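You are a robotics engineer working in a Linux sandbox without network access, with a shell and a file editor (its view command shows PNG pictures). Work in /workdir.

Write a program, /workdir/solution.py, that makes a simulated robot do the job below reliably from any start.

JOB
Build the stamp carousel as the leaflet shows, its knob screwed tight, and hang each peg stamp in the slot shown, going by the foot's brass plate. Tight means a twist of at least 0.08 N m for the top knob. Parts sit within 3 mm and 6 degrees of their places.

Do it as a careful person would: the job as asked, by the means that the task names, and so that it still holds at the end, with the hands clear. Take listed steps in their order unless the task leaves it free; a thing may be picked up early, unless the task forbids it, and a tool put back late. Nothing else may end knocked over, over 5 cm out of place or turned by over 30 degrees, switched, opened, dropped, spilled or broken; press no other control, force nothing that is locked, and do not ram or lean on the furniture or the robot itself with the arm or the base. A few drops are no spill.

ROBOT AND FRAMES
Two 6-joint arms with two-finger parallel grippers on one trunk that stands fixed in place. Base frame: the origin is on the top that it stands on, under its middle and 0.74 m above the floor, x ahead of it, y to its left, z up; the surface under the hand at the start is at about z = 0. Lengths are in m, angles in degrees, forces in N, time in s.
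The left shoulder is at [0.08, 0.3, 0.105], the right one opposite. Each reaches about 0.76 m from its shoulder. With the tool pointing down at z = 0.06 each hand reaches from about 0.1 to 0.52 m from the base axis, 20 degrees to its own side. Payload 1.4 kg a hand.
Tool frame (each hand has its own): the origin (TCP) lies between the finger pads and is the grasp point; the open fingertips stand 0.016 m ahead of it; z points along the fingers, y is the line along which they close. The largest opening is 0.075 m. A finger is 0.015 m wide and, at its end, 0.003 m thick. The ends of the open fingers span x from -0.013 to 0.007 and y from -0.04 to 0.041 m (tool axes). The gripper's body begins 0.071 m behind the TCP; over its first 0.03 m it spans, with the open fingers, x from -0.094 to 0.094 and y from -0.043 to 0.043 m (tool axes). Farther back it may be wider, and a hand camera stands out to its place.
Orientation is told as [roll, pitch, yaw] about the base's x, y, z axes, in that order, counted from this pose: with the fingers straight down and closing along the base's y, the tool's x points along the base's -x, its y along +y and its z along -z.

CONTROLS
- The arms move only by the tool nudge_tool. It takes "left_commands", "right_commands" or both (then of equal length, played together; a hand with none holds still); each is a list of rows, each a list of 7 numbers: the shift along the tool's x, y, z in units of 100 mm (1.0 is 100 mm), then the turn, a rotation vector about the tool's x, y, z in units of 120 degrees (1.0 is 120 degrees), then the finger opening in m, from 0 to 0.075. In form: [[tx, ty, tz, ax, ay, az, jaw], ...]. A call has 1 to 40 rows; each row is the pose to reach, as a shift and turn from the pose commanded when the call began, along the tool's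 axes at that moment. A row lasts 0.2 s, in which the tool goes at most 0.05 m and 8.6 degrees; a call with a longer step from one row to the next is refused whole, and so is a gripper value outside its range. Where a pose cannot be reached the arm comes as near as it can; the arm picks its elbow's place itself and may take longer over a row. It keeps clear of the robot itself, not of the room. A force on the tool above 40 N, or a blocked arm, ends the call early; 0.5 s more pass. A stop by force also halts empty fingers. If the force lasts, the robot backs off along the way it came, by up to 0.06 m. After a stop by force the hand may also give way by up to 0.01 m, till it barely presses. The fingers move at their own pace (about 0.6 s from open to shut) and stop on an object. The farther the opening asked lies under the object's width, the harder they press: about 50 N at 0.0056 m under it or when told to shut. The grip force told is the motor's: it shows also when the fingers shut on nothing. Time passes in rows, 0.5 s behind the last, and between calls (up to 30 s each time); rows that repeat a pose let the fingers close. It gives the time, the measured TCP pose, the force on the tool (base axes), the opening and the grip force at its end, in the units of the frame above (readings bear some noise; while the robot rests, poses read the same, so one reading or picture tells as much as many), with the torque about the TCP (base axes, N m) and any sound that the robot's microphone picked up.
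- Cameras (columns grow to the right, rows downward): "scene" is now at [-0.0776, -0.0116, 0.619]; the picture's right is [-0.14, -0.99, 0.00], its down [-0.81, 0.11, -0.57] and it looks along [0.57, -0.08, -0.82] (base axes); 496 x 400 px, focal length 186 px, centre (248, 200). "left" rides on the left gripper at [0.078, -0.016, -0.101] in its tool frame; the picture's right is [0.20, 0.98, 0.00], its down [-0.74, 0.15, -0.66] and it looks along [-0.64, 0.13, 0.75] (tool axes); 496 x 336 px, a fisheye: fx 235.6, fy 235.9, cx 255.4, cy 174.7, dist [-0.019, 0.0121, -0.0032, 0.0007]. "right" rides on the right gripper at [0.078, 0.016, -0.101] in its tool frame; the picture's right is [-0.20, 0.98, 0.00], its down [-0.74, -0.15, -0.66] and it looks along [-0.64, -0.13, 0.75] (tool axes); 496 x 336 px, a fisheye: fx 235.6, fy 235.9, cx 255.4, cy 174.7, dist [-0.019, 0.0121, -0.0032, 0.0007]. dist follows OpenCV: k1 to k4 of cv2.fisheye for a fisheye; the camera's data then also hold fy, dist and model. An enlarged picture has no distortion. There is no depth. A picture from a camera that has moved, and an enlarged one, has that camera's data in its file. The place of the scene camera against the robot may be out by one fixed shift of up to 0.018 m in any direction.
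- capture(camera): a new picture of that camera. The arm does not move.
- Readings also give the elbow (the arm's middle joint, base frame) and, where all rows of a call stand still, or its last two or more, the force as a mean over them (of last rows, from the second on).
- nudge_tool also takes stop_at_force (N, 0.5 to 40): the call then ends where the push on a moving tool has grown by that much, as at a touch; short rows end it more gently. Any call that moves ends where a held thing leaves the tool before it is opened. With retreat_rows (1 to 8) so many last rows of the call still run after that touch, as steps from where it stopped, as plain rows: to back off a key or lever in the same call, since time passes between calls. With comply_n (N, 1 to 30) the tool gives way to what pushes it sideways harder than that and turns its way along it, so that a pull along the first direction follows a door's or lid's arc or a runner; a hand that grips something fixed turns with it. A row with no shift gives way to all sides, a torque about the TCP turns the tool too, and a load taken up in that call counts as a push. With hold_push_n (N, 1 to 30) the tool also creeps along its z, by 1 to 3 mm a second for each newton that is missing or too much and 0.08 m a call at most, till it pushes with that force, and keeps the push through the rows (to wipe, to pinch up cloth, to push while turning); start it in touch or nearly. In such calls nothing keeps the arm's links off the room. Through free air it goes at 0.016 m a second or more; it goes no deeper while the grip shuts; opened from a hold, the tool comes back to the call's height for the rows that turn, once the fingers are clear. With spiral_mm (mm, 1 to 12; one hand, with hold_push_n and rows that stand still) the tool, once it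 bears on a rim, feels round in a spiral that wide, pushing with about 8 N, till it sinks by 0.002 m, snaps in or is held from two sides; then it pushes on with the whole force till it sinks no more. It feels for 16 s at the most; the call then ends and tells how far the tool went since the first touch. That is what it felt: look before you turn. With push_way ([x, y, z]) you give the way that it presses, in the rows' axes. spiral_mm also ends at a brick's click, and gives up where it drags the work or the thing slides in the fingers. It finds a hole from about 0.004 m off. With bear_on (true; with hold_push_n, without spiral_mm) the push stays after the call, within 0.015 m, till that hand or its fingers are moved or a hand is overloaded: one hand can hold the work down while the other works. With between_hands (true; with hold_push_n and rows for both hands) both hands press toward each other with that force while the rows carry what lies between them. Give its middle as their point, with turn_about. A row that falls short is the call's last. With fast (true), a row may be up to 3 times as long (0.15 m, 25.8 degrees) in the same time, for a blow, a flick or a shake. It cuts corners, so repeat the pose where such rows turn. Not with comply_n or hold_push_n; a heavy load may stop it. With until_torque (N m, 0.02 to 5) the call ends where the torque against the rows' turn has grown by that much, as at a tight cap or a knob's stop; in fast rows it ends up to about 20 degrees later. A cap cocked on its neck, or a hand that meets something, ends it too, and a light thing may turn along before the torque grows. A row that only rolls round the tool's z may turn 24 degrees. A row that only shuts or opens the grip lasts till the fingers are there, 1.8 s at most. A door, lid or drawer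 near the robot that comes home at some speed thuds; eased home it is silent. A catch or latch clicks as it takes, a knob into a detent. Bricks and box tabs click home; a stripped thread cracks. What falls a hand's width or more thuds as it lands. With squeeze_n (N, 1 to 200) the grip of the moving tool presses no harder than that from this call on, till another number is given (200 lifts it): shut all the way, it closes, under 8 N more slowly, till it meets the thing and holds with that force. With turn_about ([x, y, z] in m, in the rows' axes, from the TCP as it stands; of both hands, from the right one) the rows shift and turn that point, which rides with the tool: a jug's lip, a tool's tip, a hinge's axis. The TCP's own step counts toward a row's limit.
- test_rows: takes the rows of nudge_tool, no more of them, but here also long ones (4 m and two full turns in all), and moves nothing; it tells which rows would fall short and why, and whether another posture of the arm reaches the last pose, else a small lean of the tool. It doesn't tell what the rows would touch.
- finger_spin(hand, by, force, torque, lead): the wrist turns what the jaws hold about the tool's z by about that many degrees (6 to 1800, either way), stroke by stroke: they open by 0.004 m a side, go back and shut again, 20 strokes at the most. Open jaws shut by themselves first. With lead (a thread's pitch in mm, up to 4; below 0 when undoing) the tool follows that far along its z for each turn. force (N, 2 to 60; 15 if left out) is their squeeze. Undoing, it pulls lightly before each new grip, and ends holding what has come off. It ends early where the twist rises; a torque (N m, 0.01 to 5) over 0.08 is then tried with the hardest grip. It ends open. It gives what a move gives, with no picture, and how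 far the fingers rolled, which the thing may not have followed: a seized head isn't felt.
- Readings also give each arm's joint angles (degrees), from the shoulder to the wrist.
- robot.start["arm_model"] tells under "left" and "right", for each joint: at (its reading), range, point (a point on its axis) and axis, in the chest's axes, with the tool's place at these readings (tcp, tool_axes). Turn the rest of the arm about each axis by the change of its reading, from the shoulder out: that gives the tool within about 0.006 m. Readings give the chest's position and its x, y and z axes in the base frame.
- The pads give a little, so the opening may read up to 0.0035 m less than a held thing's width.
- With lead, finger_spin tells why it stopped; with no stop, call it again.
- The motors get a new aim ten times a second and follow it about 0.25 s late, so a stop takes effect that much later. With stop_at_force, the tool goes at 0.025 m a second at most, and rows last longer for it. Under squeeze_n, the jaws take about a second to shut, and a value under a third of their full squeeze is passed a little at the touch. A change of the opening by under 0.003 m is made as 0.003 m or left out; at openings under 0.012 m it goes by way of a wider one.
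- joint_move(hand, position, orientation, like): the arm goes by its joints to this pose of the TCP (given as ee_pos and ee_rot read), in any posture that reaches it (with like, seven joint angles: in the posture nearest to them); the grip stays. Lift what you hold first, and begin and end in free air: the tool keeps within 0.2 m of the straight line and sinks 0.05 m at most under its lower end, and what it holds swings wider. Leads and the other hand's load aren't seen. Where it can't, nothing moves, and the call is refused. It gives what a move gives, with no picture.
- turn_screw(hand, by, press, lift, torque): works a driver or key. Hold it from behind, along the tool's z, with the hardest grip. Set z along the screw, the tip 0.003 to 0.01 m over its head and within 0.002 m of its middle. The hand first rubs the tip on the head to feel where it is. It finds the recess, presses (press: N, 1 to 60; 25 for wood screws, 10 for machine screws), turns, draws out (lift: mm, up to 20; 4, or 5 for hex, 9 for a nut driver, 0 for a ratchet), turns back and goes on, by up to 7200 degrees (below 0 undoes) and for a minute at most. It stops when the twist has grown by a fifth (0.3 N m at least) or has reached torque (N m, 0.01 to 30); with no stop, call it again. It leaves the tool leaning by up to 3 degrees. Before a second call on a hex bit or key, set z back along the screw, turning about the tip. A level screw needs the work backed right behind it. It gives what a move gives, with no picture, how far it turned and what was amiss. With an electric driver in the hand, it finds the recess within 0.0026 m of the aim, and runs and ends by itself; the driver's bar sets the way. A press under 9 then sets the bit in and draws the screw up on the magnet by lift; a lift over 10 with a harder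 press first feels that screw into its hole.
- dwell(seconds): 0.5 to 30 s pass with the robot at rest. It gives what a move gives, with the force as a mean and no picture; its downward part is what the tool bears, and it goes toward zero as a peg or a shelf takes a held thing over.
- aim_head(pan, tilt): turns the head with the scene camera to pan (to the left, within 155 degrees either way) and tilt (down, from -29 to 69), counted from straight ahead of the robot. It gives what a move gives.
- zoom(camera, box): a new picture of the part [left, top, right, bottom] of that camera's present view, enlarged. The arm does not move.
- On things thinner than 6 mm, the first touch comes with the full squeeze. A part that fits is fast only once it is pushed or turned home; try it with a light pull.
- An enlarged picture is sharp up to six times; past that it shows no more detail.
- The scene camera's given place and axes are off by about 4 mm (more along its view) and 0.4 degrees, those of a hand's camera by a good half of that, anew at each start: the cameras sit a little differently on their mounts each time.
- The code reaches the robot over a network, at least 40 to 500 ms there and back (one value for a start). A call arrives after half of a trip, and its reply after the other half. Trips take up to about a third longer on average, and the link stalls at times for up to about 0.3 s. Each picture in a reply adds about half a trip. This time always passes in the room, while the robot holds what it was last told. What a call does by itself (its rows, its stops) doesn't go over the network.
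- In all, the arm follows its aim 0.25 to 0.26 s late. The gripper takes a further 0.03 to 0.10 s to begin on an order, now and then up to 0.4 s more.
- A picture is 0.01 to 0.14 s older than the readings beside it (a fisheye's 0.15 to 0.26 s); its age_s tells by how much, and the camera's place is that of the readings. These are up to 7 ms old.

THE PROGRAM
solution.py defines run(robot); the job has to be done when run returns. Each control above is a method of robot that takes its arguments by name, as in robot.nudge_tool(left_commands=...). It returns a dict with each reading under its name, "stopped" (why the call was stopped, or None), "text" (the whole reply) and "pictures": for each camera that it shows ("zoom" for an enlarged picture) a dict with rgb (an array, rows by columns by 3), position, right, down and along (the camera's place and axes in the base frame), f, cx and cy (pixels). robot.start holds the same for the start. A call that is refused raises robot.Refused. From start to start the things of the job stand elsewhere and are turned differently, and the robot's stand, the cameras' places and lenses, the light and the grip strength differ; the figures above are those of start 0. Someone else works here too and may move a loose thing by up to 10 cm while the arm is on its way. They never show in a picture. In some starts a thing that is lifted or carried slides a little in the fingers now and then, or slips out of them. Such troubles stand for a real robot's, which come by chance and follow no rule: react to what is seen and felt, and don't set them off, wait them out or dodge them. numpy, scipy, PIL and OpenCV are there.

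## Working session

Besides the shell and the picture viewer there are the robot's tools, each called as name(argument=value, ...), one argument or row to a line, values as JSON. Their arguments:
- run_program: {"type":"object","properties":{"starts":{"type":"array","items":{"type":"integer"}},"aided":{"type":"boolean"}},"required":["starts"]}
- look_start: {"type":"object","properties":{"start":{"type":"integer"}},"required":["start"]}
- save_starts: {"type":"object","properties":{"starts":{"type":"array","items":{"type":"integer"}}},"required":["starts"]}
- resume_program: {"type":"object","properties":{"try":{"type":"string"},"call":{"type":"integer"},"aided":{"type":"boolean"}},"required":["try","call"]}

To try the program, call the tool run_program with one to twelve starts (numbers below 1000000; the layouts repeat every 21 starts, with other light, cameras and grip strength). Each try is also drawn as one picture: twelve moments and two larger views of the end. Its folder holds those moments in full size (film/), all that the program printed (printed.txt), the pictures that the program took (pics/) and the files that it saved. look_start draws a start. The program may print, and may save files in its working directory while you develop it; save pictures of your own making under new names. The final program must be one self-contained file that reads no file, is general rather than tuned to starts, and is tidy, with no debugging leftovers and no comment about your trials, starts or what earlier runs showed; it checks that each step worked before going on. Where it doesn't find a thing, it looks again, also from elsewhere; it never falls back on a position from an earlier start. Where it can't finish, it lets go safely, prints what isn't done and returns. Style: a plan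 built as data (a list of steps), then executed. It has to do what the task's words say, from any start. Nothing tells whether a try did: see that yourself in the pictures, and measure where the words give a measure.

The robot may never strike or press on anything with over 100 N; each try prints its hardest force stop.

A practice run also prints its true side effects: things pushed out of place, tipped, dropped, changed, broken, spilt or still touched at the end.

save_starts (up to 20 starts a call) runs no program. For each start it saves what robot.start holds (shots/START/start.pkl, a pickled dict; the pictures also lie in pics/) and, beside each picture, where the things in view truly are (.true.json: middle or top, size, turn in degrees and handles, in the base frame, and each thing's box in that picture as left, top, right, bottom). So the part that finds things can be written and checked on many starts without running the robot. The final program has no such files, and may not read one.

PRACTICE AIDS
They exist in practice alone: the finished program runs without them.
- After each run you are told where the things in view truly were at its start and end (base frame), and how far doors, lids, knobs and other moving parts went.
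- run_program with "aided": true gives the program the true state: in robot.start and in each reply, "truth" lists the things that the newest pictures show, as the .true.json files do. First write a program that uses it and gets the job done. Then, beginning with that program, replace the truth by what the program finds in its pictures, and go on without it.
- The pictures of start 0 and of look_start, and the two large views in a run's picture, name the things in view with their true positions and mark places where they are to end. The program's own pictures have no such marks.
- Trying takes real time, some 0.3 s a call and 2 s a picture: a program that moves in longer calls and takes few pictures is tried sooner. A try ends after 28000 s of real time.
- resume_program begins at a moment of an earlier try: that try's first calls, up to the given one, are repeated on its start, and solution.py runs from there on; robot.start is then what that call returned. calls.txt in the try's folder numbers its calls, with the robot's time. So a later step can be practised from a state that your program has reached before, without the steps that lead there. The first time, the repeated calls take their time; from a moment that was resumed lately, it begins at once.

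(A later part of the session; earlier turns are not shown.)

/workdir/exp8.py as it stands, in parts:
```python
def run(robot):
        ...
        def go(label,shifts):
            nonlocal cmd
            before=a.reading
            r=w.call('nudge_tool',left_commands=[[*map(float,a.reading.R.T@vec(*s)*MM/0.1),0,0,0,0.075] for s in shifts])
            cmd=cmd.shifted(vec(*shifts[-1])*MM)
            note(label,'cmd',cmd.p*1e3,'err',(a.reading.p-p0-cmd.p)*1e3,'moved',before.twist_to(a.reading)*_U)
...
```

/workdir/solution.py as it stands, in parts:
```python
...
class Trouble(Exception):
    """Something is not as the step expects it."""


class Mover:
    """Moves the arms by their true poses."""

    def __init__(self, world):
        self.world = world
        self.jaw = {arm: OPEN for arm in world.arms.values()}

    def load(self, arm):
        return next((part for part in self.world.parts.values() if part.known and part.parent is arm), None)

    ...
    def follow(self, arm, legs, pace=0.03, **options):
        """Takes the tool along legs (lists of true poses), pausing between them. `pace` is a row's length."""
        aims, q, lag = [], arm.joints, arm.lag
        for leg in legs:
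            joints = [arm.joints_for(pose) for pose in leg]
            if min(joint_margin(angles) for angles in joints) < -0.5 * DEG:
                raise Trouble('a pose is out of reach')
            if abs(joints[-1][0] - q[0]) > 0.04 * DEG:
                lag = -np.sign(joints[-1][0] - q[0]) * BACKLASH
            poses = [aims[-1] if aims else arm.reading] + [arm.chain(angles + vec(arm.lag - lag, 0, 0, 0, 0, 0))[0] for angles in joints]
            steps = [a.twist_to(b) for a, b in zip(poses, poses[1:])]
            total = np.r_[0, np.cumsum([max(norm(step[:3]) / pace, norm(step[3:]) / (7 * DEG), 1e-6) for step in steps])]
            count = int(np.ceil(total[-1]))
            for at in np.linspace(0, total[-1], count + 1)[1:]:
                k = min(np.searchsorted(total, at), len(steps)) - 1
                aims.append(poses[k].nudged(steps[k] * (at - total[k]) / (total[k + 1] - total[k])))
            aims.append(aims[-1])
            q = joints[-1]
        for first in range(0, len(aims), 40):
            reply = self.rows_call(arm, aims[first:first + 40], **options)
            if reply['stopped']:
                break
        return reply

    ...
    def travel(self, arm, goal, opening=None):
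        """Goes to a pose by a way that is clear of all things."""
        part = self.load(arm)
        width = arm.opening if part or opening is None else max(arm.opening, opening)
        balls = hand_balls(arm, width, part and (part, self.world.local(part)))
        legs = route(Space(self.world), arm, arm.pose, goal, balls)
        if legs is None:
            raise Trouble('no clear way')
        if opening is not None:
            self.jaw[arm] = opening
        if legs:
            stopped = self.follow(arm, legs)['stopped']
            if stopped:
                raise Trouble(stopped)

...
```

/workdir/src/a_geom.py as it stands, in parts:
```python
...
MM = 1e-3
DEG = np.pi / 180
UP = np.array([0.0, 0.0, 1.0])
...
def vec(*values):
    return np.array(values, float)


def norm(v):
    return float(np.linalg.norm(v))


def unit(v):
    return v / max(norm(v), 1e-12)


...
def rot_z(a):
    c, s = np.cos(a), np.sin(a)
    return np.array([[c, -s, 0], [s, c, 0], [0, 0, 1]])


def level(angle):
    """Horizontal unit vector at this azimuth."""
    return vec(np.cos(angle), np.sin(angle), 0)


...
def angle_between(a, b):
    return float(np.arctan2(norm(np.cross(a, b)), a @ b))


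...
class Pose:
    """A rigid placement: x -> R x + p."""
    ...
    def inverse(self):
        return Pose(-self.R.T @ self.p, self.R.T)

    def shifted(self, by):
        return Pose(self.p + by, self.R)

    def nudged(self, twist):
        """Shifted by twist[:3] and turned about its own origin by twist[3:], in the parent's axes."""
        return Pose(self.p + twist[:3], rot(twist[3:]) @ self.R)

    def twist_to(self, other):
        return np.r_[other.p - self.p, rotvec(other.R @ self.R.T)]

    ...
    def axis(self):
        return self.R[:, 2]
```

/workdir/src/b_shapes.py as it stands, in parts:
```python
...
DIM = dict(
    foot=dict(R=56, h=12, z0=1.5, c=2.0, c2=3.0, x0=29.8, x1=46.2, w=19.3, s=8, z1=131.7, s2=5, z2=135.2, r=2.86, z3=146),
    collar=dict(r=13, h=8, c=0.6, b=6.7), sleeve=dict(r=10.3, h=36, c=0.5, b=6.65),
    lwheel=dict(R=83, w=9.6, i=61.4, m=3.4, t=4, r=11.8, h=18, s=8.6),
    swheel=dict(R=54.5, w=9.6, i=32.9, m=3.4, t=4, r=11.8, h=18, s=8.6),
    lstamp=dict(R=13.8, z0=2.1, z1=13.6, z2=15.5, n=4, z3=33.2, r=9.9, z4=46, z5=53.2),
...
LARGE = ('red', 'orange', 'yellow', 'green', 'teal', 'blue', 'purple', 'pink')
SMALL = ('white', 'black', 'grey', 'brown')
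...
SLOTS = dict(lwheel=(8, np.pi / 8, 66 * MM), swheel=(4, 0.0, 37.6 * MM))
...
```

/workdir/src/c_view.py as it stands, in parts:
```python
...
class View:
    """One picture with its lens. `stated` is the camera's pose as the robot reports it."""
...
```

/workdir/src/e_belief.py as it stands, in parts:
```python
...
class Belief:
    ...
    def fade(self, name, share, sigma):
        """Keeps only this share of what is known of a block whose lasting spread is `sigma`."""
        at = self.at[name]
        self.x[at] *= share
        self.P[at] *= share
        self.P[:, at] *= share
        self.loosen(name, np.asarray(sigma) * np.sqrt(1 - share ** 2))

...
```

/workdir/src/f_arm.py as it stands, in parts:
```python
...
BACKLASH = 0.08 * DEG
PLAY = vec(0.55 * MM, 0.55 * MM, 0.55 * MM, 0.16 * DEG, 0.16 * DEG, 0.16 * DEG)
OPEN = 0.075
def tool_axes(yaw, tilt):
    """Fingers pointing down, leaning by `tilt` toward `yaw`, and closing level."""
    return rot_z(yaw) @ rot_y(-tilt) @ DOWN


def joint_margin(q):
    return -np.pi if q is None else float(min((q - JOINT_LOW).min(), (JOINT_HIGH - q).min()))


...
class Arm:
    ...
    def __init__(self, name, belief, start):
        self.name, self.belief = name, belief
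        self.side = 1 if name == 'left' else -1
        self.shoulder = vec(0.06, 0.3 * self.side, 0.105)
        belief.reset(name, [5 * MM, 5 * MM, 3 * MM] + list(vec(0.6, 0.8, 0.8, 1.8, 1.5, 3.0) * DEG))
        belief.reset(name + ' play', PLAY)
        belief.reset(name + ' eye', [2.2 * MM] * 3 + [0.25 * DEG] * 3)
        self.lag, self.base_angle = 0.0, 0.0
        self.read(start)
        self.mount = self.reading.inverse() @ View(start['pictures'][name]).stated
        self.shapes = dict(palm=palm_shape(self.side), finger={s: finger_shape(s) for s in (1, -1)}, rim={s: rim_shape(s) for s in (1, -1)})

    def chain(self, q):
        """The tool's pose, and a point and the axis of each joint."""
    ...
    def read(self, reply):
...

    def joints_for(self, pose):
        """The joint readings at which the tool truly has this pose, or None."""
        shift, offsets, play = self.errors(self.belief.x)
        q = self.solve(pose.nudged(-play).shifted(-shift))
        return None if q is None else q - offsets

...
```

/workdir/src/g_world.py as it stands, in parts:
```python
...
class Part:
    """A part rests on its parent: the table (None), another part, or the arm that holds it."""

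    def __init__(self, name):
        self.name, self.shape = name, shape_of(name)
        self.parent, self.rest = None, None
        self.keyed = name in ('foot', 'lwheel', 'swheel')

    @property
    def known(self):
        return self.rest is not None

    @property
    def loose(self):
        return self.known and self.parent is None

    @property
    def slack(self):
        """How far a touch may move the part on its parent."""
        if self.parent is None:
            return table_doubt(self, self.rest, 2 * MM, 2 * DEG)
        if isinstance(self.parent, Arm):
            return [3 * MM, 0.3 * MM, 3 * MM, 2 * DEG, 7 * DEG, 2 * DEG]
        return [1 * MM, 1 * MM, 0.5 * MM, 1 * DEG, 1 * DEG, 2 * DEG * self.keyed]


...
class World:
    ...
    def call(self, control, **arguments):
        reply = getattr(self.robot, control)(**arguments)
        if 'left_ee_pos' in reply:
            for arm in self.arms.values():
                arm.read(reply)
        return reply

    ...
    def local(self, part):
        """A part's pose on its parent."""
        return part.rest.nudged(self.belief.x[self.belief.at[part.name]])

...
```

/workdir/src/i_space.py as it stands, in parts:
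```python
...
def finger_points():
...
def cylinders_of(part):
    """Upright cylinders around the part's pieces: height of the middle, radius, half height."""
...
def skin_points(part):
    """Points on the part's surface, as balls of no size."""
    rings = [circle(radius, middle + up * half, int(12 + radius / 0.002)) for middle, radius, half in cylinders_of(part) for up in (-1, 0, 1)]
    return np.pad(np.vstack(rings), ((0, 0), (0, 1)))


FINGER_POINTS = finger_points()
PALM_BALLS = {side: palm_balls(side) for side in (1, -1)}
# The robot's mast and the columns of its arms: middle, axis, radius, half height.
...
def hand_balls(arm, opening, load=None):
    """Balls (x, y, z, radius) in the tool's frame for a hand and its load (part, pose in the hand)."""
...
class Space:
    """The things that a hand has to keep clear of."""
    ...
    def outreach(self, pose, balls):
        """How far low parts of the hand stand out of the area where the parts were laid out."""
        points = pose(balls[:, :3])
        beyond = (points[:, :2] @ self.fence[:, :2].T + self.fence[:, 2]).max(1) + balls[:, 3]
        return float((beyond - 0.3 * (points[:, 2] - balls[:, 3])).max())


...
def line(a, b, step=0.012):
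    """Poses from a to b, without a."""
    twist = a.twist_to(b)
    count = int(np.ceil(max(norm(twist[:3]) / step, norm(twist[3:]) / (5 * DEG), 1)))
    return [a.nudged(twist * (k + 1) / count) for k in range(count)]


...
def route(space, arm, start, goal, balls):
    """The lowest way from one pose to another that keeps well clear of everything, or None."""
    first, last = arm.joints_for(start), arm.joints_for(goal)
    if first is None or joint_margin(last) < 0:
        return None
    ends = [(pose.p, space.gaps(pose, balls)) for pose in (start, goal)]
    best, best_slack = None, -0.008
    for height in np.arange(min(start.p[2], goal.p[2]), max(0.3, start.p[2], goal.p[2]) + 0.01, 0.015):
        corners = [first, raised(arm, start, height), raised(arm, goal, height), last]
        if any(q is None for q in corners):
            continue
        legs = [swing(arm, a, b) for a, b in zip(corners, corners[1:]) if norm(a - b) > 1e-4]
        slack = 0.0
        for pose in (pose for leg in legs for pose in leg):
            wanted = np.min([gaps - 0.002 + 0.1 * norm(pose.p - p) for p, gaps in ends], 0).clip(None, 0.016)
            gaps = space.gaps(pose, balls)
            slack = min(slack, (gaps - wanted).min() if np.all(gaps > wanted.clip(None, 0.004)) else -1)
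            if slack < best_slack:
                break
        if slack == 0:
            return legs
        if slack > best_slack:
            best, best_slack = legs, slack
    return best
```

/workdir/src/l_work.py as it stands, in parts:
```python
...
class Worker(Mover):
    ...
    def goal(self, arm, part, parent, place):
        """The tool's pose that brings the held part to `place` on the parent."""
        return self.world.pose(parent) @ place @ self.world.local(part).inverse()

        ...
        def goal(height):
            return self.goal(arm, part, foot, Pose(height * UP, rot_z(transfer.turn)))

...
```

```bash
cd /workdir && cp -r src src_old1 && python3 - <<'EOF'
import re
p='src/f_arm.py'; s=open(p).read()
s=s.replace("""        self.mount = self.reading.inverse() @ View(start['pictures'][name]).stated
""","""        self.command, self.droop, self.jaw, self.way_back = self.reading, np.zeros(6), OPEN, []
        self.mount = self.reading.inverse() @ View(start['pictures'][name]).stated
""")
s=s.replace("""    def joints_for(self, pose):""","""    @property
    def aim(self):
        \"\"\"The reading at which the arm should come to rest under its present command.\"\"\"
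        return self.command.nudged(self.droop)

    def joints_for(self, pose):""")
open(p,'w').write(s)

p='src/i_space.py'; s=open(p).read()
s=s.replace("""    for height in np.arange(min(start.p[2], goal.p[2]), max(0.3, start.p[2], goal.p[2]) + 0.01, 0.015):
""","""    lowest = min(max(pose.p[2], pose.p[2] + FLIGHT_FLOOR - (pose(balls[:, :3])[:, 2] - balls[:, 3]).min()) for pose in (start, goal))
    for height in np.arange(lowest, max(0.3, start.p[2], goal.p[2]) + 0.01, 0.015):
""")
s=s.replace("""FINGER_POINTS = finger_points()
""","""FLIGHT_FLOOR = 62 * MM
FINGER_POINTS = finger_points()
""")
open(p,'w').write(s)

p='src/g_world.py'; s=open(p).read()
s=s.replace("""    @property
    def known(self):
        return self.rest is not None

    @property
    def loose(self):
        return self.known and self.parent is None
""","""    @property
    def known(self):
        return self.rest is not None and (not isinstance(self.parent, Part) or self.parent.known)

    @property
    def loose(self):
        return self.known and self.parent is None

    @property
    def held(self):
        return self.known and isinstance(self.parent, Arm)

    @property
    def mounted(self):
        return self.rest is not None and isinstance(self.parent, Part)
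""")
s=s.replace("""        self.parent, self.rest = None, None
""","""        self.kind = 'lstamp' if name in LARGE else 'sstamp' if name in SMALL else name.rstrip('12')
        self.parent, self.rest = None, None
""")
s=s.replace("""        if isinstance(self.parent, Arm):
            return [3""","""        if self.held:
            return [3""")
open(p,'w').write(s)
EOF
cat > src/j_grips.py <<'EOF'
# ---------------------------------------------------------------- choosing how to hold a part

SPINDLE_TOP, FINGER_END = 146 * MM, vec(2, 0, 16) * MM
HOVER = 40 * MM
SPINS = np.arange(36) * 10 * DEG
# For each kind of part: its width where it is held, and how far above its underside the fingers end.
HOLD = dict(collar=(26, 1.0), sleeve=(20.6, 23), lwheel=(23.6, 6), swheel=(23.6, 6), knob=(26.2, 9), lstamp=(19.8, 35.5), sstamp=(17.2, 30))


class Grip:
    """One arm's way to hold a part; `on_part` is the tool's pose in the part's frame."""

    def __init__(self, arm, part, on_part):
        self.arm, self.part, self.on_part = arm, part, on_part
        self.height, self.tilt = on_part(FINGER_END)[2], angle_between(on_part.axis, -UP)
        self.width = HOLD[part.kind][0] * MM
        self.wide, self.ajar = self.width + 0.015, self.width + 0.009

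    def tool(self, pose, spin):
        """The tool's pose for the part at `pose`, turned by `spin` about the part's axis."""
        return pose @ Pose(R=rot_z(spin)) @ self.on_part


def grip_from_above(arm, part, tilt):
    height = HOLD[part.kind][1] * MM + max(5 * MM * np.sin(tilt), -9 * MM * np.sin(tilt))
    return Grip(arm, part, Pose(height * UP, tool_axes(0, tilt)) @ Pose(-FINGER_END))


def unease(arm, checks):
    """The cost of a move [(space, tool pose, balls)]: nearness to things, to joint limits and to the work area's edge."""
    margin, strain, reach, gaps = np.pi, 0.0, 0.0, {}
    for _, pose, _ in checks:
        q = arm.joints_for(pose)
        margin = min(margin, joint_margin(q))
        if margin < 2.5 * DEG or (pose(PALM_BALLS[arm.side][:, :3])[:, 2] - PALM_BALLS[arm.side][:, 3]).min() < 10 * MM:
            return np.inf
        stretch = max(0, norm((pose.p - arm.shoulder)[:2]) - 0.42)
        strain = max(strain, ((q[4] - np.pi / 2) / (50 * DEG)) ** 2 + (q[5] / (100 * DEG)) ** 2 + (stretch / 0.04) ** 2)
    for space, pose, balls in checks:
        gaps[space] = np.minimum(gaps.get(space, 1.0), space.gaps(pose, balls)[1:])
        if gaps[space].min() < 0.8 * MM:
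            return np.inf
        reach = max(reach, space.outreach(pose, balls))
    crowding = sum(np.sum((np.maximum(0, 12 - gap / MM) / 3.5) ** 2) for gap in gaps.values())
    return crowding + (max(0, 12 - margin / DEG) / 4) ** 2 + (max(0, reach / MM - 15) / 10) ** 2 + 0.5 * strain


class Pick:
    """A way to take a part: the grip, its spin about the part, and a sideways shift before the lift."""

    def __init__(self, cost, grip, spin, way_out):
        self.cost, self.grip, self.arm, self.spin, self.way_out = cost, grip, grip.arm, spin, way_out


def way_out(world, part, space):
    """A sideways shift after which the part can be lifted straight up."""
    pose, skin = world.pose(part), skin_points(part)
    away = unit((pose.p - world.pose(world.foot).p) * [1, 1, 0])
    shifts = [0 * UP] + [length * rot_z(angle * DEG) @ away for length in (0.008, 0.016, 0.028) for angle in (0, 40, -40)]
    room = [min(space.gaps(pose.shifted(shift + up * UP), skin)[1:].min() for up in (0.003, 0.02, HOVER, 0.06)) for shift in shifts]
    return shifts[int(np.argmax(np.minimum(room, 0.005)))]


def choose_pick(world, part, seat, arms, without=()):
    """The easiest way to take the part from the table so that it can go to its seat, or None."""
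    space, pose, best = Space(world, [part, *without]), world.pose(part), None
    out = way_out(world, part, space)
    for arm in arms:
        for tilt in seat.tilts:
            grip = grip_from_above(arm, part, tilt * DEG)
            spread, shut = hand_balls(arm, grip.wide), hand_balls(arm, grip.width)
            picks = np.array([unease(arm, [(space, tool.shifted(up * UP), spread) for up in (0, 0.012, 0.025, HOVER)]
                                     + [(space, tool.shifted(out + up * UP), shut) for up in ((0.003, HOVER) if out.any() else ())])
                              for tool in (grip.tool(pose, spin) for spin in SPINS)])
            if picks.min() + seat.price(grip) > (best.cost if best else 1e3):
                continue
            places = np.array([seat.cost(grip, spin) for spin in SPINS])
            steps = np.arange(36) - np.arange(36)[:, None]
            costs = np.where(steps % (9 if part.keyed else 1) == 0, picks[:, None] + places + seat.price(grip), np.inf)
            if costs.min() < (best.cost if best else 1e3):
                best = Pick(costs.min(), grip, SPINS[costs.min(1).argmin()], out)
    return best


def choose_turn(seat, grip):
    """The easiest turn of a held part on its seat, or None."""
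    turns = SPINS[::9 if grip.part.keyed else 1]
    costs = [seat.cost(grip, turn) for turn in turns]
    return turns[np.argmin(costs)] if min(costs) < np.inf else None


class SpindleSeat:
    """A place on the spindle, at a height above the table."""
    tilts = (28, 34, 22, 38, 16)

    def __init__(self, world, part, height, without=()):
        self.parent, self.height, self.home = world.foot, height, Pose(height * UP)
        self.space, self.foot = Space(world, [part, *without]), world.pose(world.foot)

    def lowest(self, grip):
        """How far down the hand can take the part before the spindle's top meets the gripper."""
        return max(self.height + 1 * MM, SPINDLE_TOP + 7 * MM - grip.height - 78 * MM / np.cos(grip.tilt))

    def blocked(self):
        return False

    def price(self, grip):
        return ((self.lowest(grip) - self.height) / 0.025) ** 2 + ((grip.tilt / DEG - 26) / 12) ** 2

    def cost(self, grip, spin):
        balls, heights = hand_balls(grip.arm, grip.ajar), (SPINDLE_TOP + 0.016, self.lowest(grip))
        return unease(grip.arm, [(self.space, grip.tool(self.foot.shifted(height * UP), spin), balls) for height in heights])


class SlotSeat:
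    """A wheel's slot. Its frame is that of a stamp hanging there, with x pointing out of the slot."""
    tilts = (22, 30, 14, 6, 36, -4, -14)

    def __init__(self, world, part, wheel, number, without=()):
        slots, first, radius = SLOTS[wheel]
        size, angle = DIM[part.kind], first + number * 2 * np.pi / slots
        self.parent = world.parts[wheel]
        self.home = Pose(radius * level(angle) + (DIM[wheel]['t'] - size['z3']) * MM * UP, rot_z(angle))
        self.rim = DIM[wheel]['R'] * MM - radius
        self.entry = self.rim + (size['R'] + 4) * MM
        self.wheel, self.skin = world.pose(self.parent), skin_points(part)
        self.space, self.beside = Space(world, [part, *without]), Space(world, [part, self.parent, *without])

    def at(self, out, up):
        return self.home @ Pose([out, 0, up])

    def blocked(self):
        return min(self.beside.gaps(self.wheel @ self.at(self.entry * share, 5 * MM), self.skin).min() for share in (0, 0.5, 1)) < 4 * MM

    def price(self, grip):
        return ((grip.tilt / DEG - 22) / 14) ** 2

    def cost(self, grip, spin):
        shut, ajar = hand_balls(grip.arm, grip.width), hand_balls(grip.arm, grip.ajar)
        way = [(0, 0, ajar), (0, 0.015, ajar), (0, HOVER, ajar), (self.entry / 2, 0.005, shut), (self.entry, 0.005, shut), (self.entry, HOVER, shut)]
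        view_across = grip.tool(Pose(), spin).R[0, 1] ** 2
        return 3 * view_across + unease(grip.arm, [(self.space, grip.tool(self.wheel @ self.at(out, up), spin), balls) for out, up, balls in way])


class TableSeat:
    """A free place on the table."""
    tilts = (22, 30, 14, 6, 36, -4)

    def __init__(self, space, place):
        self.parent, self.space, self.home = None, space, Pose(place)

    def price(self, grip):
        return ((grip.tilt / DEG - 22) / 14) ** 2

    def cost(self, grip, spin):
        balls = hand_balls(grip.arm, grip.wide)
        return unease(grip.arm, [(self.space, grip.tool(self.home.shifted(up * UP), spin), balls) for up in (0, 0.02, HOVER)])


def spare_seats(world, part, count=6):
    """Roomy places on the table away from the carousel, the best first."""
    space, here, foot = Space(world, [part]), world.pose(part).p[:2], world.pose(world.foot).p[:2]
    places = np.stack(np.meshgrid(np.arange(0.17, 0.48, 0.01), np.arange(-0.26, 0.27, 0.01)), -1).reshape(-1, 2)
    room = (np.linalg.norm(places[:, None] - space.rows[:, :2], axis=2) - space.rows[:, 6]).min(1)
    room = np.minimum(room, np.linalg.norm(places - foot, axis=1) - 0.11) - cylinders_of(part)[:, 1].max()
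    score = np.where(room > 0.015, np.minimum(room, 0.05) - 0.08 * np.linalg.norm(places - here, axis=1), -np.inf)
    for _ in range(count):
        if score.max() > -np.inf:
            best = places[score.argmax()]
            score[np.linalg.norm(places - best, axis=1) < 0.04] = -np.inf
            yield TableSeat(space, [*best, 0])
EOF
cat > src/k_moves.py <<'EOF'
# ---------------------------------------------------------------- moving

SETTLED = np.repeat([1.5 * MM, 0.6 * DEG], 3)


class Trouble(Exception):
    """Something is not as the step expects it."""


def row(command, aim, jaw):
    twist = command.twist_to(aim)
    return [float(v) for v in (*(twist[:3] @ command.R / 0.1), *(twist[3:] @ command.R / (120 * DEG)), jaw)]


def parking(arm):
    return Pose([0.22, 0.36 * arm.side, 0.25], tool_axes(10 * DEG * arm.side, 35 * DEG))


class Mover:
    """Moves the arms by their true poses."""

    def __init__(self, world):
        self.world, self.arms = world, list(world.arms.values())

    def load(self, arm):
        return next((part for part in self.world.parts.values() if part.held and part.parent is arm), None)

    def play(self, arm, aims, **options):
        """Plays aims, poses as the robot should come to read them, as rows. Returns why it was stopped, if it was."""
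        before, commands = arm.reading, [aim.nudged(-arm.droop) for aim in aims]
        rows = [row(arm.command, command, arm.jaw) for command in commands]
        stopped = self.world.call('nudge_tool', **{arm.name + '_commands': rows}, **options)['stopped']
        arm.command = arm.reading.nudged(-arm.droop) if stopped else commands[-1]
        gone = before.twist_to(arm.reading)
        self.world.belief.fade(arm.name + ' play', 0.95 * np.exp(-norm(gone[:3]) / 0.1 - norm(gone[3:]) / (30 * DEG)), PLAY)
        part = self.load(arm)
        if part and stopped:
            self.world.call('dwell', seconds=1.0)
        if part and arm.opening < (HOLD[part.kind][0] - 6) * MM:
            self.world.forget(part)
            arm.way_back = [arm.pose.shifted(HOVER * UP)]
            raise Trouble(f'{part.name} has slipped out of the fingers')
        return stopped

    def aims_along(self, arm, legs, pace):
        """Aims that take the tool along legs (lists of true poses), pausing after each. `pace` is a row's length."""
        aims, q, lag = [arm.aim], arm.joints, arm.lag
        for leg in legs:
            joints = [arm.joints_for(pose) for pose in leg]
            if min(joint_margin(angles) for angles in joints) < -0.5 * DEG:
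                raise Trouble('a pose is out of reach')
            if abs(joints[-1][0] - q[0]) > 0.04 * DEG:
                lag = -np.sign(joints[-1][0] - q[0]) * BACKLASH
            poses = aims[-1:] + [arm.chain(angles + vec(arm.lag - lag, 0, 0, 0, 0, 0))[0] for angles in joints]
            steps = [a.twist_to(b) for a, b in zip(poses, poses[1:])]
            total = np.r_[0, np.cumsum([max(norm(step[:3]) / pace, norm(step[3:]) / (7.5 * DEG), 1e-6) for step in steps])]
            for at in np.linspace(0, total[-1], int(np.ceil(total[-1])) + 1)[1:]:
                k = min(np.searchsorted(total, at), len(steps)) - 1
                aims.append(poses[k].nudged(steps[k] * (at - total[k]) / (total[k + 1] - total[k])))
            aims.append(aims[-1])
            q = joints[-1]
        return aims[1:] + aims[-1:]

    def follow(self, arm, legs, pace=0.03, free=False):
        """Takes the tool along legs and learns how far it rests from its command; in `free` air a large miss counts in full."""
        aims = self.aims_along(arm, legs, pace)
        for first in range(0, len(aims), 40):
            stopped = self.play(arm, aims[first:first + 40])
            if stopped:
                raise Trouble(stopped)
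        miss = arm.aim.twist_to(arm.reading)
        arm.droop += 0.45 * miss.clip(-SETTLED, SETTLED) + free * (miss - miss.clip(-1.5 * SETTLED, 1.5 * SETTLED))

    def glide(self, arm, *goals, pace=0.012):
        """Straight moves from goal to goal. Returns how far the tool stays behind the last."""
        stops = [arm.pose, *goals]
        way = unit(stops[-1].p - stops[-2].p)
        self.follow(arm, [line(a, b) for a, b in zip(stops, stops[1:])], pace)
        return way @ (goals[-1].p - arm.pose.p)

    def settle(self, arm, goal, within, axes=np.eye(3)):
        """Corrects the tool till it is within these distances of the goal along these axes."""
        for _ in range(3):
            miss = arm.pose.twist_to(goal)
            if np.all(np.abs(miss[:3] @ axes) < within) and norm(miss[3:]) < 1.2 * DEG:
                break
            self.glide(arm, goal, pace=0.006)

    def set_jaw(self, arm, opening, **options):
        arm.jaw = opening
        self.play(arm, [arm.aim] * 3, **options)

    def travel(self, arm, goal, opening=None):
        """Goes to a pose by a way that is clear of all things."""
        part = self.load(arm)
        balls = hand_balls(arm, max(arm.opening, opening or 0), part and (part, self.world.local(part)))
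        legs = route(Space(self.world), arm, arm.pose, goal, balls)
        if legs is None:
            raise Trouble('there is no clear way')
        arm.jaw, arm.way_back = opening or arm.jaw, []
        if legs:
            self.follow(arm, legs, free=True)

    def back_out(self, arm):
        """Leaves a tight place by the way that was noted for it."""
        way, arm.way_back = arm.way_back, []
        if way:
            self.glide(arm, *way, pace=0.008)

    def park(self, arm):
        if norm(arm.pose.p - parking(arm).p) > 0.02:
            self.travel(arm, parking(arm))
EOF
```

```text
(no output)
```

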